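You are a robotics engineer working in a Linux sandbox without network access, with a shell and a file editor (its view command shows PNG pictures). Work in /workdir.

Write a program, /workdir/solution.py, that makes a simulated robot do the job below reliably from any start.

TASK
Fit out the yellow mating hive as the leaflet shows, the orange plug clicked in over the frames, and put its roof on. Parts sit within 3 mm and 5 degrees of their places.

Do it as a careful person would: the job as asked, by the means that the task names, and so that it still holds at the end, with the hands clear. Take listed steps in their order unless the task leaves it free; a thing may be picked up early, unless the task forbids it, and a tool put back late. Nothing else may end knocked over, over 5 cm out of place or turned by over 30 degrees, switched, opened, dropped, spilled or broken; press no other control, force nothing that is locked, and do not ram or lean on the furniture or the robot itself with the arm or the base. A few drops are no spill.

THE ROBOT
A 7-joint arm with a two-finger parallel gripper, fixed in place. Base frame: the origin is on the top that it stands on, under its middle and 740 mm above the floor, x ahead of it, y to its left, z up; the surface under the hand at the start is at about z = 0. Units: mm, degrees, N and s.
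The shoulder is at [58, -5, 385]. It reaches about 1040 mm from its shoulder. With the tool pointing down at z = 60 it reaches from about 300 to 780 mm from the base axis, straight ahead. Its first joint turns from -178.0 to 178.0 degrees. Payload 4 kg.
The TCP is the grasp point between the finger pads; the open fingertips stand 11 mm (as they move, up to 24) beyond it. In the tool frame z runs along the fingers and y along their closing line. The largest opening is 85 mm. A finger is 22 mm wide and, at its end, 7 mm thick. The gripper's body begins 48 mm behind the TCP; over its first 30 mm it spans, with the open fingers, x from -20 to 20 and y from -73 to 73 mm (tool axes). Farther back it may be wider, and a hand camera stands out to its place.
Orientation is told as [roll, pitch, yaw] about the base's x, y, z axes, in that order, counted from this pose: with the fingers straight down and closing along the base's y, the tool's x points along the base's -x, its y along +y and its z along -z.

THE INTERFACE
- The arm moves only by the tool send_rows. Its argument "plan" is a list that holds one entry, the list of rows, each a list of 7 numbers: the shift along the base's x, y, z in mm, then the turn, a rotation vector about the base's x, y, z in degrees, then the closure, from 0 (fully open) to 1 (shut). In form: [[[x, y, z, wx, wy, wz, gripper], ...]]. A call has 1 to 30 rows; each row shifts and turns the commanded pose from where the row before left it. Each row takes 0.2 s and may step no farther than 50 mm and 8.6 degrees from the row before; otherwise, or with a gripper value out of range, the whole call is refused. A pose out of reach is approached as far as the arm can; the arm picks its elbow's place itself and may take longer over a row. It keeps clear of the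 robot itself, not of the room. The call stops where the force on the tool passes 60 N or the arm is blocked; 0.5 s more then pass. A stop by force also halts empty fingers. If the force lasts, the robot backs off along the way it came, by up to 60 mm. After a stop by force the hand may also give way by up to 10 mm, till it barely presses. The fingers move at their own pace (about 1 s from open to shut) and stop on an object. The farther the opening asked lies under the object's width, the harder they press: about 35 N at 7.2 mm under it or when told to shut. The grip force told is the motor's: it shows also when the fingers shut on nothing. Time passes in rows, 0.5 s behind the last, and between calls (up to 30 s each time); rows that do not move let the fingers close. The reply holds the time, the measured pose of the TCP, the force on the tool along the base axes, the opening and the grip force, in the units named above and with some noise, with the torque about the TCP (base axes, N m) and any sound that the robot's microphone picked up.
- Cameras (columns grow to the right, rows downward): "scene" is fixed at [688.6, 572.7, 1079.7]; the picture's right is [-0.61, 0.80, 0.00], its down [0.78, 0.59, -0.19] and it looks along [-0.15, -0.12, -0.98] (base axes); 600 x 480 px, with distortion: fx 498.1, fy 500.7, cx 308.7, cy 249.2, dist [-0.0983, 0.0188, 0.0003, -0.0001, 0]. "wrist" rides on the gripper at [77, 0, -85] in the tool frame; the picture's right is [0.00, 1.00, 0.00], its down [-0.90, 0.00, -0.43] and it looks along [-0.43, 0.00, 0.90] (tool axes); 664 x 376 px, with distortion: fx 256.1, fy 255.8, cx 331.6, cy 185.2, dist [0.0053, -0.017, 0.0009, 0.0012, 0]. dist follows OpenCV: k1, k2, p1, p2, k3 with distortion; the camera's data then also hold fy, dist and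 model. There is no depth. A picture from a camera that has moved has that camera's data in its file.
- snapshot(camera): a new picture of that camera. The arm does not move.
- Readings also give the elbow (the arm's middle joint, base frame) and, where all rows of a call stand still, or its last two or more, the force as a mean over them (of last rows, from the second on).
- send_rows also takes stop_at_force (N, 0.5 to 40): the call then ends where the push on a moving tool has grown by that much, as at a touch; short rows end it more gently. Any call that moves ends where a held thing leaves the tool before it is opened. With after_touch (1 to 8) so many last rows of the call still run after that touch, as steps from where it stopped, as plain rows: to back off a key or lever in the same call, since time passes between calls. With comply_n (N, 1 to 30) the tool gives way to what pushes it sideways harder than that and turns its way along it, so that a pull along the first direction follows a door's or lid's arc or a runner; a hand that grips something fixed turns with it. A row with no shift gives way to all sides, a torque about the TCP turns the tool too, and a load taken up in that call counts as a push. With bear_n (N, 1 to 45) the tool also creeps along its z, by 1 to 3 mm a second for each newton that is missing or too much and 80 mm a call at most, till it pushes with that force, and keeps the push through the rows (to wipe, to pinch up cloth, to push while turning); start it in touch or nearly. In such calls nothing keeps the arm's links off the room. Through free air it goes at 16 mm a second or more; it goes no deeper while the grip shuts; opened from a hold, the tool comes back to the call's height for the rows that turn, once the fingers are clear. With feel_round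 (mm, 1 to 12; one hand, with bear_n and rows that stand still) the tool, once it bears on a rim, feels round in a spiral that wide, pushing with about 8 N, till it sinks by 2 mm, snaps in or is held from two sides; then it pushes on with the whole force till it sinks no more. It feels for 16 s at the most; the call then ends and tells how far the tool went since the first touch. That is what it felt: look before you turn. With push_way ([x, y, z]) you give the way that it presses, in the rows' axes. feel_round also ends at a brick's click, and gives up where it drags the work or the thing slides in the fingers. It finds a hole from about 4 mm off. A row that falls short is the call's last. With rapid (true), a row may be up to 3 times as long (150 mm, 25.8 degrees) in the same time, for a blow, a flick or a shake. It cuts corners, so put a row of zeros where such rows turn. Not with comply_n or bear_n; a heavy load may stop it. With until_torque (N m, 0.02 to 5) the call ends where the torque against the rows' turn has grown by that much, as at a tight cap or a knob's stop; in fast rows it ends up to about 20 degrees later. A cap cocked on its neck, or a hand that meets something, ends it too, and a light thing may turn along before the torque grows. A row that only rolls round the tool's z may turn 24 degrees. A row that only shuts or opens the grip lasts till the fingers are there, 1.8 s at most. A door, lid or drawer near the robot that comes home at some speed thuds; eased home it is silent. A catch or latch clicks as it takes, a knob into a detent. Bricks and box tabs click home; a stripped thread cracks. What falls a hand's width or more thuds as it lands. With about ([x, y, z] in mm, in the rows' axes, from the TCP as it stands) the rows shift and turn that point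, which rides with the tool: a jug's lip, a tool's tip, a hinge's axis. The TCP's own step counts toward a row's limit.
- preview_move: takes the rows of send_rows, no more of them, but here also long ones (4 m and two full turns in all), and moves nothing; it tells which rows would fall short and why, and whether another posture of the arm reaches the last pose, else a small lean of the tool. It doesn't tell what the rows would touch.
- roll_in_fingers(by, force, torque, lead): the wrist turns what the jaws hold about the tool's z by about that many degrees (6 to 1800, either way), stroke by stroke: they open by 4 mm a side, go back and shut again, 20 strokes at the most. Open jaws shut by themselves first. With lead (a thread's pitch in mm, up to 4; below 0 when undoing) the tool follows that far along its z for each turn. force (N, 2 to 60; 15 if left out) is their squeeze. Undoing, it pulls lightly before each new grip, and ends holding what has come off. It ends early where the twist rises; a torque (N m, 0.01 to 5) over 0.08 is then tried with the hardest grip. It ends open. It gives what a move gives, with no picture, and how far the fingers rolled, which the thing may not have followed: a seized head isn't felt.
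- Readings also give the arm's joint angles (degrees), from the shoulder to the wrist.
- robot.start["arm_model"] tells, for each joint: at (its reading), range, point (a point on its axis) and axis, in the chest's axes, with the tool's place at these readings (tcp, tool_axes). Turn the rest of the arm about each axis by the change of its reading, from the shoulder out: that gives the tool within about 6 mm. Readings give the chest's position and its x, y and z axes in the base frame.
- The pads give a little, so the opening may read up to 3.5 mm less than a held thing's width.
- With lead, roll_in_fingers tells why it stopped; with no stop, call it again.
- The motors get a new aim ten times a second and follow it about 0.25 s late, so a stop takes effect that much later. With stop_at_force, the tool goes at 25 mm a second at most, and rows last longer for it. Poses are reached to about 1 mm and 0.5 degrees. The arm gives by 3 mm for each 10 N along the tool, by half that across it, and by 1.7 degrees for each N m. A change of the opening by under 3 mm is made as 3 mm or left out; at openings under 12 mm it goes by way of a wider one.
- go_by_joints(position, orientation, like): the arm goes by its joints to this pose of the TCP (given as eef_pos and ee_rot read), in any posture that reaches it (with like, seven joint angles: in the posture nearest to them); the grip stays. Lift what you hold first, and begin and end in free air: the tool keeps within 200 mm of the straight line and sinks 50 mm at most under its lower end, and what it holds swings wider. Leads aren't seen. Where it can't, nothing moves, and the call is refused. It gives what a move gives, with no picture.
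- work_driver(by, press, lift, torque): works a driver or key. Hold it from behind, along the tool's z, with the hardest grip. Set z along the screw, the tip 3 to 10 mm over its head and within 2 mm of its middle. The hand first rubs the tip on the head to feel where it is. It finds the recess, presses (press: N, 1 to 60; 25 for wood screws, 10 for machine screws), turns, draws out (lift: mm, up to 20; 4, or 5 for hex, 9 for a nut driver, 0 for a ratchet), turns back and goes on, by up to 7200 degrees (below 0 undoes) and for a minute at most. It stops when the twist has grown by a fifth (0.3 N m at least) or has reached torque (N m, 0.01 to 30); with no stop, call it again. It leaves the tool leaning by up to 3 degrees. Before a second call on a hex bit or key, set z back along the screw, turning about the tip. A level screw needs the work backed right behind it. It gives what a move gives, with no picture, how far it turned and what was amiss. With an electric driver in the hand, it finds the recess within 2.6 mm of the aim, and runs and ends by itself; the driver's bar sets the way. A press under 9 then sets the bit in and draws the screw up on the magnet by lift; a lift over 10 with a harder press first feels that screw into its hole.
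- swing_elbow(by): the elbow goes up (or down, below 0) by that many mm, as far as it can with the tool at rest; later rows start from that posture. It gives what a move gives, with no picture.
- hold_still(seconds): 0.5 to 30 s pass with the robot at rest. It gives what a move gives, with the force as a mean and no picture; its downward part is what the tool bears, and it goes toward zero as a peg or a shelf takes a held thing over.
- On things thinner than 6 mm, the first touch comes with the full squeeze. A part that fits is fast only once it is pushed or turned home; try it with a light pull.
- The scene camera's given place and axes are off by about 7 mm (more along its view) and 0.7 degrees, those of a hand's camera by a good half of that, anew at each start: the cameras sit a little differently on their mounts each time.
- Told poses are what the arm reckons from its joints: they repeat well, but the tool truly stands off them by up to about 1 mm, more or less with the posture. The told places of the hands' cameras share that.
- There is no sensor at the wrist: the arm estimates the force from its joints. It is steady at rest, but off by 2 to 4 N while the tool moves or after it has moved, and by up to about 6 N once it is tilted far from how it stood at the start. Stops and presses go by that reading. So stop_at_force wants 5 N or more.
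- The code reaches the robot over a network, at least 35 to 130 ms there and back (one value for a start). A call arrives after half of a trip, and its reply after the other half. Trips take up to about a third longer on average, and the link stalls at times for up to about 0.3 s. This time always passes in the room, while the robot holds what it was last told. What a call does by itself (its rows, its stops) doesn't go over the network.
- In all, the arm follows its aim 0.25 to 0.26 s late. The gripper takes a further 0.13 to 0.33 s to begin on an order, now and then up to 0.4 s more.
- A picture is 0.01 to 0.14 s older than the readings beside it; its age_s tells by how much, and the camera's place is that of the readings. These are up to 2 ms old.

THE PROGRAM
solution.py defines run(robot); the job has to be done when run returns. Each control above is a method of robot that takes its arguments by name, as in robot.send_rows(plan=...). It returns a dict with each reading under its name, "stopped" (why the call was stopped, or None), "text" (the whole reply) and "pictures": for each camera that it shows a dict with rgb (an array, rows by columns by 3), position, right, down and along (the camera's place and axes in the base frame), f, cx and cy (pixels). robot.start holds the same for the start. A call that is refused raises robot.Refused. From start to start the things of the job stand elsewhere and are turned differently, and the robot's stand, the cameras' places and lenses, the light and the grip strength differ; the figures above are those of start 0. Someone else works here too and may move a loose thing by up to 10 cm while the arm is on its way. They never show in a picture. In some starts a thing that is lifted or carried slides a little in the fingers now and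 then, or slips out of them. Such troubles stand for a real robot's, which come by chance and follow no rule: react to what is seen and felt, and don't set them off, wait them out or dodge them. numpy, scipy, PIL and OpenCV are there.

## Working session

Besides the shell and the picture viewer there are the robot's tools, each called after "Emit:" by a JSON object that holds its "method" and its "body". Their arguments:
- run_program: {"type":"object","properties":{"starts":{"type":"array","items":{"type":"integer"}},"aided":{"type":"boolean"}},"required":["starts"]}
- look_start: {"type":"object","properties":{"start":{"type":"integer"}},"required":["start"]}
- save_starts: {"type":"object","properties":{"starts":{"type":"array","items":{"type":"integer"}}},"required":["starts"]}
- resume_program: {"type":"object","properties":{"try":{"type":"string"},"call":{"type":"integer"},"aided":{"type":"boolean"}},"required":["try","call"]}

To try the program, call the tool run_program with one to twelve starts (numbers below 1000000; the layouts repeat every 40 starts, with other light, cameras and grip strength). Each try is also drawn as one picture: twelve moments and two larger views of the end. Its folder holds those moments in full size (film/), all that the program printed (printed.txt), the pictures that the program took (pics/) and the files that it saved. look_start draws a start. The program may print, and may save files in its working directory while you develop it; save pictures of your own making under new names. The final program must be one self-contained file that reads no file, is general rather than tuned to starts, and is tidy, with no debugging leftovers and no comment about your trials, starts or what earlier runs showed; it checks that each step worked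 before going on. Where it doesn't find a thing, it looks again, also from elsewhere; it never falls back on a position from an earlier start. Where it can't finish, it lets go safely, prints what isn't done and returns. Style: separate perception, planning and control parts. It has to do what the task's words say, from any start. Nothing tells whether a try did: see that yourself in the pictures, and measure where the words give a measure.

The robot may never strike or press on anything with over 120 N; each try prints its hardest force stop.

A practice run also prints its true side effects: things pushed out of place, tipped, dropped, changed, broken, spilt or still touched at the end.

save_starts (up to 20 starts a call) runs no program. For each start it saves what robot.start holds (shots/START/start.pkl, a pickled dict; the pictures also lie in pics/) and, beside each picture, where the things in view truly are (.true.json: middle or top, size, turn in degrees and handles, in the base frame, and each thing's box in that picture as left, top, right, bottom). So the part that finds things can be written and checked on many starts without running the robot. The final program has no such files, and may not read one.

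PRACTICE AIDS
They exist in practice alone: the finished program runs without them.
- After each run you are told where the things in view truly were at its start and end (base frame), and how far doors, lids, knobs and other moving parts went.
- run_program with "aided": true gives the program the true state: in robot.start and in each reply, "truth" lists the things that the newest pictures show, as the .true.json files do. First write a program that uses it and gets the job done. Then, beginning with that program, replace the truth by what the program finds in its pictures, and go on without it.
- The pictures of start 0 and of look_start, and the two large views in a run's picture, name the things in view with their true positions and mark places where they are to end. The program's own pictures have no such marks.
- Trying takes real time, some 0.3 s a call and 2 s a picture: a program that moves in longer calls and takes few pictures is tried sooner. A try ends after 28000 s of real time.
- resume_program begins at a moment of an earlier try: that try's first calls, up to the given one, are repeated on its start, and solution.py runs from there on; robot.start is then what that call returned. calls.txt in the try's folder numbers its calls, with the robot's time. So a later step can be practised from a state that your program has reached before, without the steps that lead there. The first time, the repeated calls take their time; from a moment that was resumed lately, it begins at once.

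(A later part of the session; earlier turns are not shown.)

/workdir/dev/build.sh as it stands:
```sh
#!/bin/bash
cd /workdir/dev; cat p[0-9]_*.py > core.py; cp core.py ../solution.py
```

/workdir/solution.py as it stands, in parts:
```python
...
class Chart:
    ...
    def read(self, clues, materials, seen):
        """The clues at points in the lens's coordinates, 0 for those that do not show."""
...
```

```bash
cd /workdir/dev; cat p3_vision.py
```

```text
# =============================================================================
# Perception: pictures, outlines of the models in them, search and fitting
# =============================================================================

WRIST_MOUNT = shift(76.9, 0.0, -84.1) @ turn(-19.99, -19.95, 88.38)
SWELL = 0.6  # px by which blur and bevels may move a whole silhouette in or out

# Per material: hue and its spread (degrees), least and most saturation, least and most brightness.
# Brightness counts from the table's for coloured materials, and from that of the surroundings for grey ones.
COLOURS = {
    YELLOW: (46, 8, 0.34, 1.0, 0.4, 9), PINE: (36, 9, 0.18, 0.48, 0.6, 9), LINER: (29, 8, 0.26, 0.62, 0.15, 1.6),
    BROWN: (23, 7, 0.22, 0.62, 0.2, 1.6), COMB: (39, 11, 0.42, 1.0, 0.2, 9), WHITE: (0, 999, 0.0, 0.16, 1.1, 9),
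    RED: (0, 12, 0.27, 1.0, 0.3, 9), BLUE: (215, 14, 0.33, 1.0, 0.1, 9), ORANGE: (25, 8, 0.5, 1.0, 0.7, 9),
    WAX: (41, 9, 0.33, 0.8, 0.7, 9), PLY: (39, 10, 0.15, 0.44, 0.98, 9), TIN: (0, 999, 0.0, 0.2, 1.04, 9),
    GREEN: (150, 35, 0.1, 1.0, 0.0, 0.8), HOLE: (0, 999, 0.0, 1.0, 0.0, 0.85), PAPER: (0, 999, 0.0, 0.15, 1.1, 9),
}

# Shades are counted in steps of redness, blueness, brightness (as logarithms) and grain.
SHADES, SHADE_STEP, SHADE_ZERO = (36, 30, 12, 5), np.array([0.04, 0.08, 0.22, 0.077]), np.array([14, 20, 12, 0])


def ramp(value, width):
    return np.clip(0.5 + value / width, 0, 1)


def lookup(image, uv, interpolation=cv2.INTER_LINEAR):
    """Image values at an array of pixel positions with at least two leading axes."""
    flat = uv.reshape(len(uv), -1, 2).astype(np.float32)
    values = cv2.remap(image, flat, None, interpolation, borderMode=cv2.BORDER_REPLICATE)
    return values.reshape(uv.shape[:-1] + image.shape[2:])


def likeness_to(material, hue, saturation, brightness):
    """How well colours suit a material, from 0 to 1."""
    own, spread, pale, vivid, dark, bright = COLOURS[material]
    return (ramp(spread - np.abs((hue - own + 180) % 360 - 180), 8) * ramp(saturation - pale + 0.1 * (pale == 0), 0.1)
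            * ramp(vivid - saturation + 0.1 * (vivid == 1), 0.1) * ramp(brightness - dark, 0.2)
            * ramp(bright - brightness, 0.3)).astype(np.float32)


class Camera:
    """What is known of the error in a camera's told pose, and of the colours that it gives the materials."""

    def __init__(self, sigma):
        self.sigma, self.greys = np.array(sigma, float), []
        self.palette = np.zeros((len(MATERIALS) + 1,) + SHADES, np.float32)
        self.reset()

    def reset(self):
        self.error, self.correction, self.calibrated = np.zeros(6), np.eye(4), False

    def correct(self):
        self.correction = shift(*self.error[:3]) @ turn(*self.error[3:])

    @property
    def grey(self):
        """The colour of the table."""
        return np.median(self.greys, axis=0) if self.greys else np.full(3, 0.45)

    def balanced(self, rgb):
        """Hue, saturation and brightness of an image, less the camera's cast; the table's brightness is 1."""
        gain = (self.grey.mean() / self.grey * [0.97, 1.0, 1.02]) ** 0.7
        hue, saturation, value = cv2.split(cv2.cvtColor((rgb * gain).astype(np.float32), cv2.COLOR_RGB2HSV))
        return hue, saturation, value / np.float32(self.grey.max())

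    def odds(self):
        """Log frequencies of each material's shades: loose ones for a part in new light, and strict ones."""
        counts = self.palette / (self.palette.sum((1, 2, 3, 4), keepdims=True) + 1e-9)
        near, far = (gaussian_filter(counts, spread, mode="nearest").reshape(len(counts), -1)
                     for spread in ((0, 0.7, 0.7, 1.3, 0.6), (0, 1.8, 1.5, 3.5, 0.8)))
        red, blue, green, _ = ((np.indices(SHADES).reshape(4, -1).T + 0.5 - SHADE_ZERO) * SHADE_STEP).T
        colours = self.balanced(np.maximum(np.exp(np.dstack([red + green, green, blue + green])) - 0.02, 0))
        loose = 0.3 * near + 0.3 * far
        loose[MESH] += loose[WHITE]
        for material in set(COLOURS) - {WHITE, TIN, PAPER, HOLE}:
            likeness = likeness_to(material, *colours)[0]
            loose[material] += 0.4 * likeness / likeness.sum()
        return np.log(loose + 1e-5), np.log(0.9 * near + 0.1 * far + 2e-5)


class View:
    """One picture. `robot` lists the robot's bodies as (shape, pose); `tool` is given for the wrist camera."""

    def __init__(self, picture, camera, robot, tool=None):
        self.camera, self.robot, self.tool = camera, robot, tool
        self.told = shift(*picture["position"])
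        self.told[:3, :3] = Rotation.from_matrix(np.c_[picture["right"], picture["down"], picture["along"]]).as_matrix()
        if tool is not None:
            self.told = tool @ WRIST_MOUNT
        self.focal = np.array([picture["f"], picture.get("fy", picture["f"])])
        self.middle = np.array([picture["cx"], picture["cy"]])
        self.dist = np.array(picture.get("dist", np.zeros(5)), float)
        rgb = np.asarray(picture["rgb"], np.float32) / 255
        self.size = np.array(rgb.shape[1::-1])
        self.light = rgb ** 2
        smooth = cv2.GaussianBlur(rgb, (0, 0), 0.7)
        _, saturation, value = cv2.split(cv2.cvtColor(smooth, cv2.COLOR_RGB2HSV))
        grey = (saturation < 0.22) & (value > 0.2)
        if grey.sum() > 500:
            camera.greys.append(np.median(smooth[grey], axis=0))
        self.level, self.hsv, self.maps = float(camera.grey.max()), camera.balanced(smooth), {}

    @property
    def pose(self):
        return self.told @ self.camera.correction

    def distort(self, xy):
        k1, k2, p1, p2, k3 = self.dist
        x, y = xy[..., 0], xy[..., 1]
        r = np.minimum(x * x + y * y, 3.0)
        scale = 1 + r * (k1 + r * (k2 + r * k3))
        return np.stack([x * scale + 2 * p1 * x * y + p2 * (r + 2 * x * x),
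                         y * scale + 2 * p2 * x * y + p1 * (r + 2 * y * y)], -1)

    def project(self, points):
        local = carry(inverse(self.pose), points)
        return self.distort(local[..., :2] / np.maximum(local[..., 2:], 1.0)) * self.focal + self.middle

    def rays(self, uv):
        seen = (uv - self.middle) / self.focal
        xy = seen.copy()
        for _ in range(8):
            xy += seen - self.distort(xy)
        return unit(np.concatenate([xy, np.ones_like(xy[..., :1])], -1)) @ self.pose[:3, :3].T

    def shows(self, uv, border=4):
        return np.all((uv > border) & (uv < self.size - 1 - border), -1)

    def scale(self, point):
        """Pixels per mm at a point."""
        return self.focal[0] / max(carry(inverse(self.pose), point)[2], 40.0)

    def likeness(self, material):
        """How well each pixel's colour suits a material, from 0 to 1."""
        if material not in self.maps:
            hue, saturation, brightness = self.hsv
            if material in (WHITE, TIN, PAPER):
                brightness = brightness / (cv2.blur(cv2.blur(brightness, (71, 71)), (71, 71)) + 1e-3)
            self.maps[material] = likeness_to(material, hue, saturation, brightness)
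        return self.maps[material]

    def suits(self, materials, uv):
        """The likeness of each row of pixel positions to that row's material."""
        result = np.zeros(uv.shape[:-1], np.float32)
        for material in set(materials.tolist()) & set(COLOURS):
            rows = materials == material
            result[rows] = lookup(self.likeness(material), uv[rows])
        return result

    def cast(self, bodies, rays):
        """Distance, material, face and body number of what each ray meets first."""
        origin, count = self.pose[:3, 3], len(rays)
        depth, material = np.full(count, np.inf), np.full(count, BACKGROUND)
        face, body = np.zeros(count, int), np.full(count, -1)
        for number, (shape, pose) in enumerate(bodies):
            towards = carry(pose, shape.centre) - origin
            near = np.flatnonzero(towards @ towards - (rays @ towards) ** 2 < shape.radius ** 2)
            if len(near):
                hit = shape.cast(carry(inverse(pose), origin), rays[near] @ pose[:3, :3])
                first = hit[0] < depth[near]
                rows = near[first]
                depth[rows], material[rows], face[rows] = (values[first] for values in hit)
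                body[rows] = number
        return depth, material, face, body


class Outline:
    """Points on the visible edges of a shape, with the materials expected on the two sides of each."""

    def __init__(self, view, shape, pose, others, spacing=5.0, gap=1.3):
        eye, step = view.pose[:3, 3], spacing / view.scale(carry(pose, shape.centre))
        points, along = self.edge_points(shape, carry(inverse(pose), eye), step)
        world = carry(pose, points)
        uv = view.project(world)
        tangent = view.project(world + 0.2 * along @ pose[:3, :3].T) - uv
        keep = view.shows(uv) & (np.linalg.norm(tangent, axis=1) > 0.02)
        depth = np.linalg.norm(world - eye, axis=1)
        keep[keep] = view.cast([(shape, pose)], unit(world[keep] - eye))[0] > depth[keep] - 0.3
        points, uv, depth, normal = points[keep], uv[keep], depth[keep], unit(tangent[keep])[:, ::-1] * (1, -1)
        offsets = np.array([-gap, gap, -2.4 * gap, 2.4 * gap])
        rays = view.rays(uv[:, None] + offsets[:, None] * normal[:, None]).reshape(-1, 3)
        far, material, face, body = (a.reshape(-1, 4) for a in view.cast([(shape, pose)] + others, rays))
        mine = body == 0
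        edge = (material[:, 0] != material[:, 1]) | (face[:, 0] != face[:, 1]) | (body[:, 0] != body[:, 1])
        edge &= mine[:, :2].any(1) & ~(mine & (material >= MESH))[:, :2].any(1)
        hidden = ((body > 0) & (far < depth[:, None] - 0.5)).any(1)
        # Of points that crowd together on the same edge in the picture, one is enough.
        cells = np.c_[uv // (0.7 * spacing), np.round(normal * np.where(mine[:, :1], 1, -1)),
                      material[:, 0] != material[:, 1], edge, hidden]
        edge &= np.isin(np.arange(len(uv)), np.unique(cells @ 9.0 ** np.array([9, 5, 4, 3, 2, 1, 0]), True)[1])
        keep = edge & ~hidden
        self.hidden = (edge & hidden).sum()
        flip = ~mine[keep, 0]
        self.points, self.uv, self.scale = points[keep], uv[keep], view.focal[0] / depth[keep]
        self.normal = np.where(flip[:, None], -normal[keep], normal[keep])
        self.inner = np.where(flip, material[keep, 1], material[keep, 0])
        self.outer = np.where(flip, material[keep, 0], material[keep, 1])
        self.clean = ((face[:, :2] == face[:, 2:]) & (material[:, :2] == material[:, 2:])).all(1)[keep]
        self.border, self.silhouette = self.inner != self.outer, ~mine[keep, :2].all(1)

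    @staticmethod
    def edge_points(shape, eye, step):
        lines, points, along = [shape.edges], [], []
        for x, y, radius, z0, z1, material in shape.rods:
            angle = np.linspace(0, 2 * np.pi, max(12, int(8 * radius / step)), endpoint=False)
            for z in (z1,) if material == HOLE else (z0, z1):
                points.append(np.c_[x + radius * np.cos(angle), y + radius * np.sin(angle), 0 * angle + z])
                along.append(np.c_[-np.sin(angle), np.cos(angle), 0 * angle])
            away = np.hypot(eye[0] - x, eye[1] - y)
            if away > radius and material != HOLE:
                for a in np.arctan2(eye[1] - y, eye[0] - x) + np.array([-1, 1]) * np.arccos(radius / away):
                    lines.append([[(x + radius * np.cos(a), y + radius * np.sin(a), z) for z in (z0, z1)]])
        lines = np.concatenate(lines)
        span = lines[:, 1] - lines[:, 0]
        counts = np.round(np.linalg.norm(span, axis=1) / step + 0.1).astype(int)
        line = np.repeat(np.arange(len(lines)), counts)
        part = (np.arange(len(line)) - np.repeat(np.cumsum(counts) - counts, counts) + 0.5) / counts[line]
        return np.vstack(points + [lines[line, 0] + part[:, None] * span[line]]), np.vstack(along + [unit(span[line])])

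    def match(self, view, reach):
        """The offset along each normal to the best picture edge within reach (px), and that edge's merit."""
        steps = np.arange(-reach - 2.5, reach + 2.6, 0.5)
        uv = self.uv[:, None] + steps[:, None] * self.normal[:, None]
        across = self.normal[:, None, ::-1] * (1, -1)
        profile = sum(lookup(view.light, uv + k * across, cv2.INTER_CUBIC) for k in (-1.2, 0, 1.2)) / 3
        slope = np.linalg.norm(profile[:, 5:-3] - profile[:, 3:-5], axis=2)
        before = np.linalg.norm(profile[:, 4:-4] - profile[:, 2:-6], axis=2)
        after = np.linalg.norm(profile[:, 6:-2] - profile[:, 4:-4], axis=2)
        strength = np.minimum(slope / (profile[:, 4:-4].mean(2) + 0.15 * view.level ** 2) / 0.3, 1.5)
        own, other = view.suits(self.inner, uv), view.suits(self.outer, uv)
        colour = np.where(self.border[:, None], own[:, :-8] * (1 - 0.6 * own[:, 8:]) + 0.3 * other[:, 8:],
                          0.7 * np.minimum(own[:, :-8], own[:, 8:]))
        merit = (slope >= before) * (slope > after) * strength * (0.15 + colour)
        best = (merit * np.exp(-(steps[4:-4] / (reach + 0.5)) ** 2)).argmax(1)
        a, b, c, merit = (values[np.arange(len(best)), best] for values in (before, slope, after, merit))
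        return steps[4:-4][best] + np.clip(0.25 * (a - c) / (a - 2 * b + c - 1e-9), -0.3, 0.3), merit


def agreement(view, shape, pose, others):
    """The share of a shape's border that the picture bears out, and how many points of that border show."""
    outline = Outline(view, shape, pose, others, spacing=2.5)
    count = int(outline.border.sum())
    if count < 6:
        return 0.0, 0
    tolerance = np.maximum(0.55 * outline.scale, 1.1 if view.tool is None or view.camera.calibrated else 2.2)
    offset, merit = outline.match(view, round(min(tolerance.max() + 0.9, 3)))
    if outline.silhouette.sum() > 40:
        offset -= outline.silhouette * np.clip(np.median(offset[outline.silhouette]), -SWELL, SWELL)
    good = ramp(merit - 0.25, 0.25) * ramp(tolerance - np.abs(offset), 0.8)
    return good[outline.border].sum() / (count + 6), count


def creasing(view, shape, pose, others):
    """By how many points the picture bears out more than half of the edges inside a shape's border."""
    outline = Outline(view, shape, pose, others, spacing=2.5)
    if outline.border.all():
        return 0.0
    offset, merit = outline.match(view, 2)
    return (ramp(merit - 0.25, 0.25) * ramp(1.3 - np.abs(offset), 0.8) - 0.5)[~outline.border].sum()


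def novelty(view, shape, pose, old, others):
    """The share of a shape's outline that lies off the outline that it has in an old pose."""
    new, known = Outline(view, shape, pose, others, 3).uv, Outline(view, shape, old, others, 1).uv
    return (cdist(new, known).min(1) > 1.1).mean() if len(new) and len(known) else 1.0


def uncovered(view, shape, pose, material):
    """How many pixels have the colour of a material though the shape would not show there."""
    rows, columns = np.nonzero(cv2.erode(view.likeness(material), np.ones((3, 3)))[::2, ::2] > 0.5)
    return 4 * np.isinf(view.cast([(shape, pose)], view.rays(2.0 * np.c_[columns, rows]))[0]).sum()


def search(view, shape, poses, others, span, gap=3.0, axes=((1, 0, 0), (0, 1, 0))):
    """Slide each pose by up to `span` along two axes; the best (score, pose) of each, best first."""
    results, axes = [], np.array(axes, float)
    for pose in poses:
        scale = view.scale(carry(pose, shape.centre))
        spacing = np.clip(shape.radius * scale / 14, 2.5, 12)
        outline = Outline(view, shape, pose, others, spacing, gap)
        rows = np.flatnonzero(outline.border)
        if len(rows) < 8:
            continue
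        count = int(min(span * scale / (0.7 * gap), 20)) + 1
        grid = np.stack(np.meshgrid(*[np.linspace(-span, span, 2 * count + 1)] * 2), -1).reshape(-1, 2)
        world = carry(pose, outline.points[rows])
        motion = np.stack([view.project(world + axis) - outline.uv[rows] for axis in axes], 1)
        uv = outline.uv[rows, None] + grid @ motion
        inside, outside = (uv + side * gap * outline.normal[rows, None] for side in (-1, 1))
        inner, outer = outline.inner[rows], outline.outer[rows]
        score = view.suits(inner, inside) - 0.7 * view.suits(inner, outside)
        known = np.isin(outer, list(COLOURS))[:, None]
        score = np.where(known, (score + view.suits(outer, outside) - 0.7 * view.suits(outer, inside)) / 2, score)
        score = (score * view.shows(uv, 0)).sum(0) / (len(rows) + 0.3 * outline.hidden + 4)
        results.append((score.max(), shift(*(grid[score.argmax()] @ axes)) @ pose))
    return sorted(results, key=lambda result: -result[0])


class Unknown:
    """A pose to be fitted: it may leave `start` by steps of size `sigma` along and about the axes of `pivot`."""

    def __init__(self, shape, start, pivot, sigma, others):
        self.shape, self.start, self.pivot, self.others = shape, start, pivot, others
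        self.sigma, self.error = np.array(sigma, float), np.zeros(6)

    @property
    def pose(self):
        return self.pivot @ shift(*self.error[:3]) @ turn(*self.error[3:]) @ inverse(self.pivot) @ self.start


def fit(views, unknowns, reaches=(4, 3, 2, 1.5, 1.5), calibrate=False):
    """Move the unknown poses, and with `calibrate` the cameras too, until model edges lie on picture edges."""
    blocks = [(unknown.error, unknown.sigma) for unknown in unknowns]
    cameras = list({view.camera: 0 for view in views if calibrate})
    blocks += [(camera.error, camera.sigma) for camera in cameras]
    column = {id(error): 6 * i for i, (error, _) in enumerate(blocks)}
    pairs = list(itertools.product(views, unknowns))
    prior = np.concatenate([sigma for _, sigma in blocks] + [np.full(len(pairs), SWELL)]) ** -2.0
    for reach in reaches:
        jacobians, offsets, weights = [], [], []
        for number, (view, unknown) in enumerate(pairs):
            outline = Outline(view, unknown.shape, unknown.pose, unknown.others + view.robot,
                              np.clip(unknown.shape.radius * view.scale(unknown.pose[:3, 3]) / 20, 2.5, 6))
            if len(outline.uv) < 6:
                continue
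            offset, merit = outline.match(view, reach)
            world = carry(unknown.pose, outline.points)
            pull = np.stack([np.sum((view.project(world + 0.1 * axis) - outline.uv) * outline.normal, 1) / 0.1
                             for axis in np.eye(3)], 1)
            jacobian = np.zeros((len(world), len(prior)))
            jacobian[:, 6 * len(blocks) + number] = outline.silhouette
            pivot = unknown.pivot @ shift(*unknown.error[:3])
            for error, frame, sign in ((unknown.error, pivot, 1), (view.camera.error, view.pose, -1)):
                if id(error) in column:
                    moment = np.radians(np.cross(world - frame[:3, 3], pull))
                    start = column[id(error)]
                    jacobian[:, start:start + 6] = sign * np.hstack([pull @ frame[:3, :3], moment @ frame[:3, :3]])
            jacobians.append(jacobian)
            offsets.append(offset)
            weights.append(np.minimum(merit / 0.4, 1) ** 2 * np.where(outline.clean, 1.0, 0.3))
        if not jacobians:
            return
        jacobian, offset, weight = np.vstack(jacobians), np.concatenate(offsets), np.concatenate(weights)
        state, step = np.concatenate([error for error, _ in blocks] + [np.zeros(len(pairs))]), np.zeros(len(prior))
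        for tolerance in reach * np.array([0.8, 0.5, 0.35, 0.3]):
            weighted = jacobian.T * (2 * weight / (1 + ((offset - jacobian @ step) / tolerance) ** 2) ** 2)
            step = np.linalg.solve(weighted @ jacobian + np.diag(prior), weighted @ offset - prior * state)
        for i, (error, _) in enumerate(blocks):
            error += step[6 * i:6 * i + 6]
        for camera in cameras:
            camera.correct()


def reconcile(views, sightings, unknown):
    """Find the cameras' errors and the one pose that explain the poses in which a shape seems to stand."""
    cameras = list(dict.fromkeys(view.camera for view in views))
    points, sigma = unknown.shape.skin(40), np.array([owner.sigma for owner in [unknown] + cameras])
    seen = [view.project(carry(pose, points)) for view, pose in zip(views, sightings)]

    def residuals(scaled):
        for owner, error in zip([unknown] + cameras, scaled.reshape(-1, 6) * sigma):
            owner.error[:] = error
        for camera in cameras:
            camera.correct()
        misses = [(view.project(carry(unknown.pose, points)) - uv)[view.shows(uv)] for view, uv in zip(views, seen)]
        return np.r_[np.vstack(misses).ravel() / 2, scaled]
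    residuals(least_squares(residuals, np.zeros(sigma.size), loss="soft_l1").x)


# =============================================================================
# Perception: the search for a part that has fallen and may lie in any pose
# =============================================================================

class Chart:
    """A picture without its distortion, at half its size, beside what the known bodies would show there."""

    def __init__(self, view, bodies):
        self.view, self.eye, self.size = view, view.pose[:3, 3], view.size // 2
        self.lens = np.c_[np.diag(np.r_[view.focal / 2, 0])[:, :2], np.r_[view.middle / 2, 1]] @ inverse(view.pose)[:3]
        pixels = np.dstack(np.meshgrid(*[np.arange(size) for size in self.size], [1.0]))
        rays = pixels.reshape(-1, 3) @ np.linalg.inv(self.lens[:, :3]).T
        depth, material, _, _ = view.cast(bodies + view.robot, unit(rays))
        self.depth, self.material = (depth / np.linalg.norm(rays, axis=1)).astype(np.float32), material
        rgb = np.sqrt(view.light) + 0.02
        red, green, blue = np.log(cv2.split(cv2.GaussianBlur(rgb, (0, 0), 0.9)))
        grain = cv2.blur(np.abs(np.log(rgb[..., 1]) - cv2.GaussianBlur(green, (0, 0), 1.2)), (5, 5))
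        traits = np.dstack([red - green, blue - green, green, np.sqrt(np.abs(grain))])
        uv = view.project(self.eye + 100 * rays).reshape(*self.size[::-1], 2)
        steps = lookup(traits, uv).reshape(-1, 4) / SHADE_STEP + SHADE_ZERO
        self.shade = np.ravel_multi_index(steps.astype(int).T, SHADES, mode="clip")
        self.clues = None

    def learn(self, but=()):
        """Add the picture's colours to those that the camera knows for each material."""
        plan, kernel = self.material.reshape(self.size[::-1]).astype(np.float32), np.ones((3, 3))
        plain = (cv2.erode(plan, kernel) == cv2.dilate(plan, kernel)).ravel()
        palette = self.view.camera.palette.reshape(len(MATERIALS) + 1, -1)
        for material in np.setdiff1d(self.material[plain], but).astype(int):
            shades = self.shade[plain & (self.material == material)]
            palette[material] += np.bincount(shades, minlength=palette.shape[1]) / np.sqrt(len(shades))

    def weigh(self, odds):
        """For each material, how much better each pixel suits it than what is expected there, from -1 to 1."""
        sought, expected = odds
        self.clues = np.clip((sought[:, self.shade] - expected[self.material, self.shade]) / 2.5, -1, 1)
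        return self

    def read(self, clues, materials, seen):
        """The clues at points in the lens's coordinates, 0 for those that do not show."""
        column, row, depth = seen[..., 0, :], seen[..., 1, :], np.maximum(seen[..., 2, :], 1)
        column, row = (column / depth + 0.5).astype(np.int32), (row / depth + 0.5).astype(np.int32)
        inside = (column > 0) & (column < self.size[0]) & (row > 0) & (row < self.size[1]) & (depth > 60)
        pixel = (row * self.size[0] + column) * inside
        return clues.take(materials * len(self.depth) + pixel) * (inside & (depth < self.depth[pixel] + 2))


FLIPS = [turn(x=180), turn(y=180), turn(z=180), turn(x=90), turn(x=-90)]
SIGHTS = Rotation.random(300, random_state=0).apply(UP)


@functools.lru_cache(None)
def aspects(shape):
    """For each direction of sight: points spread over what shows of a shape, their materials, and that area."""
    points, materials, areas = [], [], []
    rank = np.arange(2500)
    disc = shape.radius * np.sqrt(rank / len(rank))[:, None] * np.c_[np.cos(2.39996 * rank), np.sin(2.39996 * rank)]
    for sight in SIGHTS:
        rays = unit(disc @ np.linalg.svd([sight])[2][1:] - 1000 * sight)
        depth, material, _ = shape.cast(shape.centre + 1000 * sight, rays)
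        hits = np.flatnonzero(np.isfinite(depth))
        picks = np.random.default_rng(0).choice(hits, 240, replace=len(hits) < 240)
        points.append(np.c_[1000 * sight + depth[picks, None] * rays[picks], np.ones(len(picks))].T)
        materials.append(material[picks])
        areas.append(len(hits))
    return np.array(points, np.float32), np.array(materials), np.array(areas) / max(areas)


class Quest:
    """Searches a box of space for the poses of a shape that best explain what is new in several charts."""

    CELL = 4.0

    def __init__(self, charts, shape, bodies, centre, span):
        self.charts, self.shape, self.random = charts, shape, np.random.default_rng(0)
        self.low, self.centre, self.span = np.r_[centre - span - shape.radius, -10], centre, span
        self.solid = np.zeros(((np.r_[centre + span + shape.radius, 260] - self.low) // self.CELL).astype(int), bool)
        self.solid[:, :, :2] = True
        for other, pose in bodies:
            for low, high in zip(other.low[:len(other.boxes)] + 1.8, other.high - 1.7):
                inner = np.stack(np.meshgrid(*map(np.arange, low, high, [3.0] * 3)), -1).reshape(-1, 3)
                self.solid.flat[self.cells(carry(pose, inner))] = True
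        self.skin = self.random.permutation(shape.skin(6))[:120] - shape.centre

    def cells(self, points):
        steps = np.moveaxis((points - self.low) / self.CELL, -1, 0).astype(int)
        return np.ravel_multi_index(steps, self.solid.shape, mode="clip")

    def rate(self, poses, count=240):
        """Scores for poses of the shape's middle, from that many points in each chart."""
        points, materials, areas = aspects(self.shape)
        turns, middles = poses[:, :3, :3], poses[:, :3, 3]
        skin = self.skin[:count] @ turns.transpose(0, 2, 1) + middles[:, None]
        scores = -2.0 * self.solid.take(self.cells(skin)).mean(1)
        for chart in self.charts:
            sight = (np.einsum("nij,ni->nj", turns, chart.eye - middles) @ SIGHTS.T).argmax(1)
            seen = (chart.lens @ poses).astype(np.float32) @ points[sight, :, :count]
            clues = chart.read(chart.clues, materials[sight, :count], seen)
            nearness = (260 / np.maximum(seen[:, 2].mean(1), 150)) ** 2
            scores += clues.mean(1) * areas[sight] * nearness / len(self.charts)
        return scores

    def sites(self, count):
        """Places for the shape's middle, drawn by how much the pictures speak for them."""
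        steps = np.arange(-self.span, self.span, 8.0)
        sites = np.stack(np.meshgrid(self.centre[0] + steps, self.centre[1] + steps, np.arange(4, 180, 8.0), [1.0]))
        sites, support = sites.reshape(4, -1), 0
        for chart in self.charts:
            clues = chart.clues[np.unique(self.shape.material)].max(0).reshape(chart.size[::-1])
            size = 0.12 * self.shape.radius * chart.view.scale(np.r_[self.centre, 50])
            support = support + chart.read(cv2.GaussianBlur(clues, (0, 0), size), 0, chart.lens @ sites)
        weight = np.maximum(support, 1e-3).astype(float) ** 4
        return sites[:3, self.random.choice(len(weight), count, p=weight / weight.sum())].T

    def climb(self, poses, size, count):
        """Each pose, or a better one at about this angle (radians) from it; the best first, without repeats."""
        tries = np.repeat(poses[:, None], 30, axis=1)
        steps = self.random.normal(0, size, (len(tries), 30, 6)) * np.linspace(0, 1, 30)[:, None] ** 0.5
        turns = Rotation.from_rotvec(steps[..., 3:].reshape(-1, 3)).as_matrix().reshape(-1, 30, 3, 3)
        tries[..., :3, :3] = turns @ tries[..., :3, :3]
        tries[..., :3, 3] += 0.5 * self.shape.radius * steps[..., :3]
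        scores = self.rate(tries.reshape(-1, 4, 4), count).reshape(-1, 30)
        order = np.argsort(-scores.max(1))
        poses = tries[order, scores.argmax(1)[order]]
        traits = (poses[:, :3] / (1, 1, 1, 0.5 * self.shape.radius)).reshape(len(poses), -1)
        return poses[~np.tril(cdist(traits, traits) < 0.35, -1).any(1)]

    def best(self, hints):
        """The best poses that climbs from the hints and from many chance poses arrive at."""
        poses = np.tile(np.eye(4), (30000, 1, 1))
        poses[:, :3, :3] = Rotation.random(len(poses), random_state=0).as_matrix()
        poses[:, :3, 3] = self.sites(len(poses))
        poses = poses[np.argsort(-self.rate(poses, 40))]
        for keep, size, count in ((800, 0.3, 40), (600, 0.2, 40), (400, 0.15, 60), (200, 0.1, 60)):
            poses = self.climb(poses[:keep], size, count)
        flipped = [pose @ flip for pose in poses[:20] for flip in FLIPS]
        poses = np.array([hint @ shift(*self.shape.centre) for hint in hints] + flipped + list(poses[:80]))
        for size, count in ((0.12, 80), (0.08, 80), (0.05, 120), (0.03, 240), (0.02, 240)):
            poses = self.climb(poses, size, count)[:round(1000 * size) + 20]
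        return poses @ shift(*-self.shape.centre)
```

```bash
cd /workdir/dev; export OMP_NUM_THREADS=1; ./build.sh; python lint.py; wc -l ../solution.py; grep -n -i -E "open\(|pickle|truth|debug|todo|start [0-9]|trial " ../solution.py | head; python -c "import ast;ast.parse(open('/workdir/solution.py').read())"; cp ../solution.py final_v1.py
```

```text
unused def run
2767 lines; long: [] triple blank 0
2767 ../solution.py
```

Emit:
{"method": "run_program", "body": {"starts": [88,89,90,91,92,93,94,95,96,97,98,99]}}

```text
start 88: the program ran to its end; ended at 645 s after 466 calls; force stops 0; side effects: none; picture: runs/036_start88/film.png
truly, at the start (base frame, mm): yellow mating hive middle [558.0, 419.0, 57.0], turned -7.0 degrees; little comb frame middle [345.0, 491.0, 51.0], turned 177.0 degrees; little comb frame middle [305.0, 493.0, 51.0], turned 177.0 degrees; little comb frame middle [265.0, 496.0, 51.0], turned 177.0 degrees; little comb frame middle [225.0, 498.0, 51.0], turned 177.0 degrees; white queen excluder middle [187.0, 500.0, 55.0], turned 177.0 degrees; red entrance gate middle [132.0, 252.0, 3.0], turned 70.0 degrees; blue bee feeder middle [299.0, 351.0, 45.0], turned 82.0 degrees; plywood crown board middle [907.0, 199.0, 12.0], turned -97.0 degrees; tin hive roof middle [843.0, 484.0, 31.0], turned 177.0 degrees; orange cell plug middle [421.0, 254.0, 14.0], turned 127.0 degrees; hive leaflet middle [468.0, 36.0, 133.0], turned -163.0 degrees; wooden plug rest middle [280.0, 245.0, 12.0], turned 180.0 degrees; slotted frame holder middle [249.0, 497.0, 15.0], turned 177.0 degrees
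truly, at the end (base frame, mm): yellow mating hive middle [558.0, 419.0, 57.0], turned -7.0 degrees; tin hive roof middle [560.0, 433.0, 133.0], turned 173.0 degrees; slotted frame holder middle [249.0, 497.0, 15.0], turned 177.0 degrees; wooden plug rest middle [280.0, 245.0, 12.0], turned 180.0 degrees; hive leaflet middle [468.0, 36.0, 133.0], turned -163.0 degrees

start 89: the program ran to its end; ended at 646 s after 473 calls; force stops 0; side effects: none; picture: runs/036_start89/film.png
truly, at the start (base frame, mm): yellow mating hive middle [480.0, 353.0, 57.0], turned 0.0 degrees; little comb frame middle [309.0, 540.0, 51.0], turned 178.0 degrees; little comb frame middle [269.0, 541.0, 51.0], turned 178.0 degrees; little comb frame middle [229.0, 543.0, 51.0], turned 178.0 degrees; little comb frame middle [189.0, 544.0, 51.0], turned 178.0 degrees; white queen excluder middle [151.0, 545.0, 55.0], turned 178.0 degrees; red entrance gate middle [-8.0, 488.0, 3.0], turned 19.0 degrees; blue bee feeder middle [496.0, 562.0, 45.0], turned 124.0 degrees; plywood crown board middle [821.0, 240.0, 12.0], turned -90.0 degrees; tin hive roof middle [762.0, 508.0, 31.0], turned 179.0 degrees; orange cell plug middle [204.0, 383.0, 14.0], turned -123.0 degrees; wooden plug rest middle [230.0, 295.0, 12.0], turned 180.0 degrees; slotted frame holder middle [213.0, 543.0, 15.0], turned 178.0 degrees
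truly, at the end (base frame, mm): yellow mating hive middle [479.0, 353.0, 57.0], turned 0.0 degrees; tin hive roof middle [479.0, 367.0, 133.0], turned 180.0 degrees; hive leaflet middle [456.0, 67.0, 133.0], turned 173.0 degrees; wooden plug rest middle [230.0, 295.0, 12.0], turned 180.0 degrees; slotted frame holder middle [213.0, 543.0, 15.0], turned 178.0 degrees

start 90: the program ran to its end; ended at 729 s after 505 calls; force stops 0; side effects: none; picture: runs/036_start90/film.png
truly, at the start (base frame, mm): yellow mating hive middle [424.0, -436.0, 57.0], turned -86.0 degrees; little comb frame middle [551.0, -264.0, 51.0], turned 85.0 degrees; little comb frame middle [555.0, -224.0, 51.0], turned 85.0 degrees; little comb frame middle [559.0, -184.0, 51.0], turned 85.0 degrees; little comb frame middle [563.0, -144.0, 51.0], turned 85.0 degrees; white queen excluder middle [566.0, -107.0, 55.0], turned 85.0 degrees; red entrance gate middle [448.0, 5.0, 3.0], turned -153.0 degrees; blue bee feeder middle [394.0, -182.0, 45.0], turned 157.0 degrees; plywood crown board middle [256.0, -746.0, 12.0], turned -18.0 degrees; tin hive roof middle [541.0, -762.0, 31.0], turned 87.0 degrees; orange cell plug middle [256.0, -376.0, 14.0], turned 177.0 degrees; wooden plug rest middle [295.0, -180.0, 12.0], turned 90.0 degrees; hive leaflet middle [87.0, -413.0, 133.0], turned 86.0 degrees; slotted frame holder middle [560.0, -168.0, 15.0], turned 85.0 degrees
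truly, at the end (base frame, mm): yellow mating hive middle [425.0, -437.0, 57.0], turned -86.0 degrees; tin hive roof middle [439.0, -436.0, 133.0], turned 94.0 degrees; slotted frame holder middle [560.0, -168.0, 15.0], turned 85.0 degrees; hive leaflet middle [87.0, -413.0, 133.0], turned 86.0 degrees

start 91: the program ran to its end; ended at 705 s after 512 calls; force stops 0; side effects: none; picture: runs/036_start91/film.png
truly, at the start (base frame, mm): yellow mating hive middle [494.0, 437.0, 57.0], turned 9.0 degrees; little comb frame middle [259.0, 439.0, 51.0], turned 163.0 degrees; little comb frame middle [221.0, 451.0, 51.0], turned 163.0 degrees; little comb frame middle [182.0, 462.0, 51.0], turned 163.0 degrees; little comb frame middle [144.0, 473.0, 51.0], turned 163.0 degrees; white queen excluder middle [108.0, 484.0, 55.0], turned 163.0 degrees; red entrance gate middle [120.0, 572.0, 3.0], turned -91.0 degrees; blue bee feeder middle [300.0, 275.0, 45.0], turned -178.0 degrees; plywood crown board middle [790.0, 237.0, 12.0], turned -2.0 degrees; tin hive roof middle [807.0, 447.0, 31.0], turned -176.0 degrees; orange cell plug middle [417.0, 265.0, 14.0], turned -74.0 degrees; wooden plug rest middle [230.0, 245.0, 12.0], turned 180.0 degrees; slotted frame holder middle [167.0, 467.0, 15.0], turned 163.0 degrees; hive leaflet middle [409.0, 59.0, 133.0], turned -171.0 degrees
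truly, at the end (base frame, mm): yellow mating hive middle [494.0, 437.0, 57.0], turned 9.0 degrees; tin hive roof middle [491.0, 452.0, 133.0], turned -171.0 degrees; slotted frame holder middle [168.0, 466.0, 15.0], turned 163.0 degrees; wooden plug rest middle [230.0, 245.0, 12.0], turned 180.0 degrees; hive leaflet middle [409.0, 59.0, 133.0], turned -171.0 degrees

start 92: the program ran to its end; ended at 743 s after 524 calls; force stops 0; side effects: none; picture: runs/036_start92/film.png
truly, at the start (base frame, mm): yellow mating hive middle [480.0, 381.0, 57.0], turned 12.0 degrees; little comb frame middle [296.0, 554.0, 51.0], turned -178.0 degrees; little comb frame middle [256.0, 553.0, 51.0], turned -178.0 degrees; little comb frame middle [216.0, 552.0, 51.0], turned -178.0 degrees; little comb frame middle [176.0, 551.0, 51.0], turned -178.0 degrees; white queen excluder middle [138.0, 549.0, 55.0], turned -178.0 degrees; red entrance gate middle [-25.0, 485.0, 3.0], turned 88.0 degrees; blue bee feeder middle [296.0, 321.0, 45.0], turned 179.0 degrees; plywood crown board middle [772.0, 194.0, 12.0], turned -68.0 degrees; tin hive roof middle [811.0, 531.0, 31.0], turned -174.0 degrees; orange cell plug middle [116.0, 320.0, 14.0], turned -95.0 degrees; slotted frame holder middle [200.0, 551.0, 15.0], turned -178.0 degrees; wooden plug rest middle [230.0, 295.0, 12.0], turned 180.0 degrees
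truly, at the end (base frame, mm): yellow mating hive middle [480.0, 381.0, 57.0], turned 12.0 degrees; tin hive roof middle [476.0, 395.0, 133.0], turned -168.0 degrees; wooden plug rest middle [230.0, 295.0, 12.0], turned 180.0 degrees; hive leaflet middle [383.0, 84.0, 133.0], turned 170.0 degrees; slotted frame holder middle [200.0, 551.0, 15.0], turned -178.0 degrees

start 93: the program ran to its end; ended at 730 s after 539 calls; force stops 0; side effects: none; picture: runs/036_start93/film.png
truly, at the start (base frame, mm): yellow mating hive middle [430.0, 441.0, 57.0], turned 92.0 degrees; little comb frame middle [253.0, 552.0, 51.0], turned -171.0 degrees; little comb frame middle [214.0, 546.0, 51.0], turned -171.0 degrees; little comb frame middle [174.0, 540.0, 51.0], turned -171.0 degrees; little comb frame middle [135.0, 534.0, 51.0], turned -171.0 degrees; white queen excluder middle [97.0, 528.0, 55.0], turned -171.0 degrees; red entrance gate middle [11.0, 586.0, 3.0], turned 107.0 degrees; blue bee feeder middle [247.0, 396.0, 45.0], turned 98.0 degrees; plywood crown board middle [829.0, 208.0, 12.0], turned 87.0 degrees; tin hive roof middle [755.0, 484.0, 31.0], turned -175.0 degrees; orange cell plug middle [471.0, 238.0, 14.0], turned 97.0 degrees; hive leaflet middle [505.0, 62.0, 133.0], turned -175.0 degrees
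truly, at the end (base frame, mm): yellow mating hive middle [428.0, 440.0, 57.0], turned 92.0 degrees; red entrance gate middle [500.0, 390.0, 52.0], turned 92.0 degrees; tin hive roof middle [414.0, 439.0, 133.0], turned -88.0 degrees; wooden plug rest middle [230.0, 295.0, 12.0], turned 180.0 degrees; slotted frame holder middle [158.0, 538.0, 15.0], turned -171.0 degrees; hive leaflet middle [505.0, 62.0, 133.0], turned -175.0 degrees

start 94: the program ran to its end; ended at 708 s after 512 calls; force stops 0; side effects: none; picture: runs/036_start94/film.png
truly, at the start (base frame, mm): yellow mating hive middle [623.0, 21.0, 57.0], turned -29.0 degrees; little comb frame middle [448.0, 173.0, 51.0], turned 114.0 degrees; little comb frame middle [432.0, 209.0, 51.0], turned 114.0 degrees; little comb frame middle [416.0, 246.0, 51.0], turned 114.0 degrees; little comb frame middle [400.0, 282.0, 51.0], turned 114.0 degrees; white queen excluder middle [384.0, 317.0, 55.0], turned 114.0 degrees; red entrance gate middle [414.0, -8.0, 3.0], turned -104.0 degrees; blue bee feeder middle [263.0, 179.0, 45.0], turned 56.0 degrees; plywood crown board middle [735.0, -408.0, 12.0], turned -38.0 degrees; tin hive roof middle [873.0, -237.0, 31.0], turned 130.0 degrees; orange cell plug middle [489.0, -91.0, 14.0], turned 163.0 degrees; hive leaflet middle [327.0, -205.0, 133.0], turned 131.0 degrees; wooden plug rest middle [301.0, 46.0, 12.0], turned 135.0 degrees
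truly, at the end (base frame, mm): tin hive roof middle [633.0, 35.0, 133.0], turned 150.0 degrees; slotted frame holder middle [409.0, 261.0, 15.0], turned 114.0 degrees; wooden plug rest middle [301.0, 46.0, 12.0], turned 135.0 degrees; hive leaflet middle [327.0, -205.0, 133.0], turned 131.0 degrees

start 95: the program ran to its end; ended at 799 s after 543 calls; force stops 0; side effects: none; picture: runs/036_start95/film.png
truly, at the start (base frame, mm): yellow mating hive middle [501.0, 474.0, 57.0], turned -175.0 degrees; little comb frame middle [321.0, 550.0, 51.0], turned -178.0 degrees; little comb frame middle [281.0, 549.0, 51.0], turned -178.0 degrees; little comb frame middle [241.0, 547.0, 51.0], turned -178.0 degrees; little comb frame middle [201.0, 546.0, 51.0], turned -178.0 degrees; white queen excluder middle [163.0, 545.0, 55.0], turned -178.0 degrees; red entrance gate middle [106.0, 240.0, 3.0], turned 81.0 degrees; blue bee feeder middle [363.0, 327.0, 45.0], turned -88.0 degrees; plywood crown board middle [875.0, 280.0, 12.0], turned -62.0 degrees; tin hive roof middle [786.0, 540.0, 31.0], turned 176.0 degrees; orange cell plug middle [156.0, 388.0, 14.0], turned -94.0 degrees; hive leaflet middle [465.0, 78.0, 133.0], turned 172.0 degrees; wooden plug rest middle [230.0, 295.0, 12.0], turned 180.0 degrees
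truly, at the end (base frame, mm): yellow mating hive middle [501.0, 474.0, 57.0], turned -175.0 degrees; red entrance gate middle [547.0, 548.0, 52.0], turned -175.0 degrees; tin hive roof middle [503.0, 459.0, 133.0], turned -176.0 degrees; slotted frame holder middle [226.0, 547.0, 15.0], turned -178.0 degrees; hive leaflet middle [465.0, 78.0, 133.0], turned 172.0 degrees

start 96: the program ran to its end; ended at 867 s after 586 calls; force stops 0; side effects: none; picture: runs/036_start96/film.png
truly, at the start (base frame, mm): yellow mating hive middle [451.0, 491.0, 57.0], turned -156.0 degrees; little comb frame middle [236.0, 555.0, 51.0], turned -177.0 degrees; little comb frame middle [196.0, 553.0, 51.0], turned -177.0 degrees; little comb frame middle [156.0, 551.0, 51.0], turned -177.0 degrees; little comb frame middle [116.0, 549.0, 51.0], turned -177.0 degrees; white queen excluder middle [78.0, 547.0, 55.0], turned -177.0 degrees; red entrance gate middle [70.0, 397.0, 3.0], turned -65.0 degrees; blue bee feeder middle [455.0, 290.0, 45.0], turned -67.0 degrees; plywood crown board middle [733.0, 320.0, 12.0], turned 180.0 degrees; tin hive roof middle [785.0, 518.0, 31.0], turned 174.0 degrees; orange cell plug middle [206.0, 431.0, 14.0], turned -145.0 degrees; hive leaflet middle [523.0, 113.0, 133.0], turned 176.0 degrees; wooden plug rest middle [180.0, 295.0, 12.0], turned 180.0 degrees
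truly, at the end (base frame, mm): yellow mating hive middle [451.0, 491.0, 57.0], turned -156.0 degrees; red entrance gate middle [471.0, 575.0, 52.0], turned -156.0 degrees; tin hive roof middle [456.0, 476.0, 133.0], turned -157.0 degrees; hive leaflet middle [523.0, 113.0, 133.0], turned 176.0 degrees; slotted frame holder middle [140.0, 550.0, 15.0], turned -177.0 degrees

start 97: the program ran to its end; ended at 820 s after 554 calls; force stops 0; side effects: none; picture: runs/036_start97/film.png
truly, at the start (base frame, mm): yellow mating hive middle [740.0, -43.0, 57.0], turned 167.0 degrees; little comb frame middle [572.0, 126.0, 51.0], turned 136.0 degrees; little comb frame middle [543.0, 154.0, 51.0], turned 136.0 degrees; little comb frame middle [514.0, 182.0, 51.0], turned 136.0 degrees; little comb frame middle [485.0, 209.0, 51.0], turned 136.0 degrees; white queen excluder middle [458.0, 236.0, 55.0], turned 136.0 degrees; red entrance gate middle [385.0, 91.0, 3.0], turned 88.0 degrees; blue bee feeder middle [472.0, -126.0, 45.0], turned -32.0 degrees; plywood crown board middle [792.0, -410.0, 12.0], turned 139.0 degrees; tin hive roof middle [952.0, -287.0, 31.0], turned 137.0 degrees; orange cell plug middle [276.0, -182.0, 14.0], turned -129.0 degrees; slotted frame holder middle [502.0, 193.0, 15.0], turned 136.0 degrees
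truly, at the end (base frame, mm): yellow mating hive middle [703.0, -44.0, 57.0], turned 145.0 degrees; red entrance gate middle [786.0, -18.0, 52.0], turned 145.0 degrees; tin hive roof middle [694.0, -57.0, 133.0], turned 145.0 degrees; slotted frame holder middle [502.0, 193.0, 15.0], turned 136.0 degrees; wooden plug rest middle [371.0, -25.0, 12.0], turned 135.0 degrees

start 98: the program ran to its end; ended at 785 s after 537 calls; force stops 0; side effects: none; picture: runs/036_start98/film.png
truly, at the start (base frame, mm): yellow mating hive middle [538.0, 503.0, 57.0], turned 96.0 degrees; little comb frame middle [342.0, 516.0, 51.0], turned 173.0 degrees; little comb frame middle [302.0, 521.0, 51.0], turned 173.0 degrees; little comb frame middle [263.0, 526.0, 51.0], turned 173.0 degrees; little comb frame middle [223.0, 531.0, 51.0], turned 173.0 degrees; white queen excluder middle [185.0, 536.0, 55.0], turned 173.0 degrees; red entrance gate middle [18.0, 547.0, 3.0], turned 175.0 degrees; blue bee feeder middle [341.0, 371.0, 45.0], turned -28.0 degrees; plywood crown board middle [837.0, 280.0, 12.0], turned -117.0 degrees; tin hive roof middle [798.0, 536.0, 31.0], turned 175.0 degrees; orange cell plug middle [477.0, 318.0, 14.0], turned -103.0 degrees; hive leaflet middle [491.0, 85.0, 133.0], turned 176.0 degrees
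truly, at the end (base frame, mm): yellow mating hive middle [538.0, 502.0, 57.0], turned 96.0 degrees; red entrance gate middle [613.0, 458.0, 52.0], turned 96.0 degrees; tin hive roof middle [524.0, 500.0, 133.0], turned -84.0 degrees; slotted frame holder middle [247.0, 528.0, 15.0], turned 173.0 degrees; hive leaflet middle [491.0, 85.0, 133.0], turned 176.0 degrees; wooden plug rest middle [230.0, 295.0, 12.0], turned 180.0 degrees

start 99: the program ran to its end; ended at 502 s after 298 calls; force stops 0; side effects: none; picture: runs/036_start99/film.png
truly, at the start (base frame, mm): yellow mating hive middle [454.0, 451.0, 57.0], turned 11.0 degrees; little comb frame middle [278.0, 445.0, 51.0], turned 179.0 degrees; little comb frame middle [238.0, 445.0, 51.0], turned 179.0 degrees; little comb frame middle [198.0, 446.0, 51.0], turned 179.0 degrees; little comb frame middle [158.0, 447.0, 51.0], turned 179.0 degrees; white queen excluder middle [120.0, 447.0, 55.0], turned 179.0 degrees; red entrance gate middle [59.0, 543.0, 3.0], turned 18.0 degrees; blue bee feeder middle [376.0, 265.0, 45.0], turned 57.0 degrees; plywood crown board middle [846.0, 284.0, 12.0], turned -175.0 degrees; tin hive roof middle [743.0, 477.0, 31.0], turned -180.0 degrees; orange cell plug middle [9.0, 440.0, 14.0], turned 23.0 degrees; slotted frame holder middle [182.0, 446.0, 15.0], turned 179.0 degrees; wooden plug rest middle [180.0, 245.0, 12.0], turned 180.0 degrees
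truly, at the end (base frame, mm): yellow mating hive middle [454.0, 452.0, 57.0], turned 11.0 degrees; little comb frame middle [280.0, 436.0, 51.0], turned -174.0 degrees; little comb frame middle [243.0, 415.0, 51.0], turned -173.0 degrees; little comb frame middle [200.0, 428.0, 51.0], turned -174.0 degrees; little comb frame middle [161.0, 426.0, 51.0], turned -174.0 degrees; white queen excluder middle [118.0, 407.0, 70.0], turned -174.0 degrees; red entrance gate middle [415.0, 373.0, 52.0], turned 11.0 degrees; blue bee feeder middle [528.0, 481.0, 57.0], turned 11.0 degrees; plywood crown board middle [846.0, 284.0, 12.0], turned -175.0 degrees; tin hive roof middle [743.0, 477.0, 31.0], turned -180.0 degrees; orange cell plug middle [9.0, 440.0, 14.0], turned 23.0 degrees; slotted frame holder middle [185.0, 424.0, 15.0], turned -173.0 degrees; wooden plug rest middle [180.0, 245.0, 12.0], turned 180.0 degrees
Stopped: there is no free way. Not done: excluder, frame 1, frame 2, frame 3, frame 4, check of the inside, crown board, plug, roof.
```

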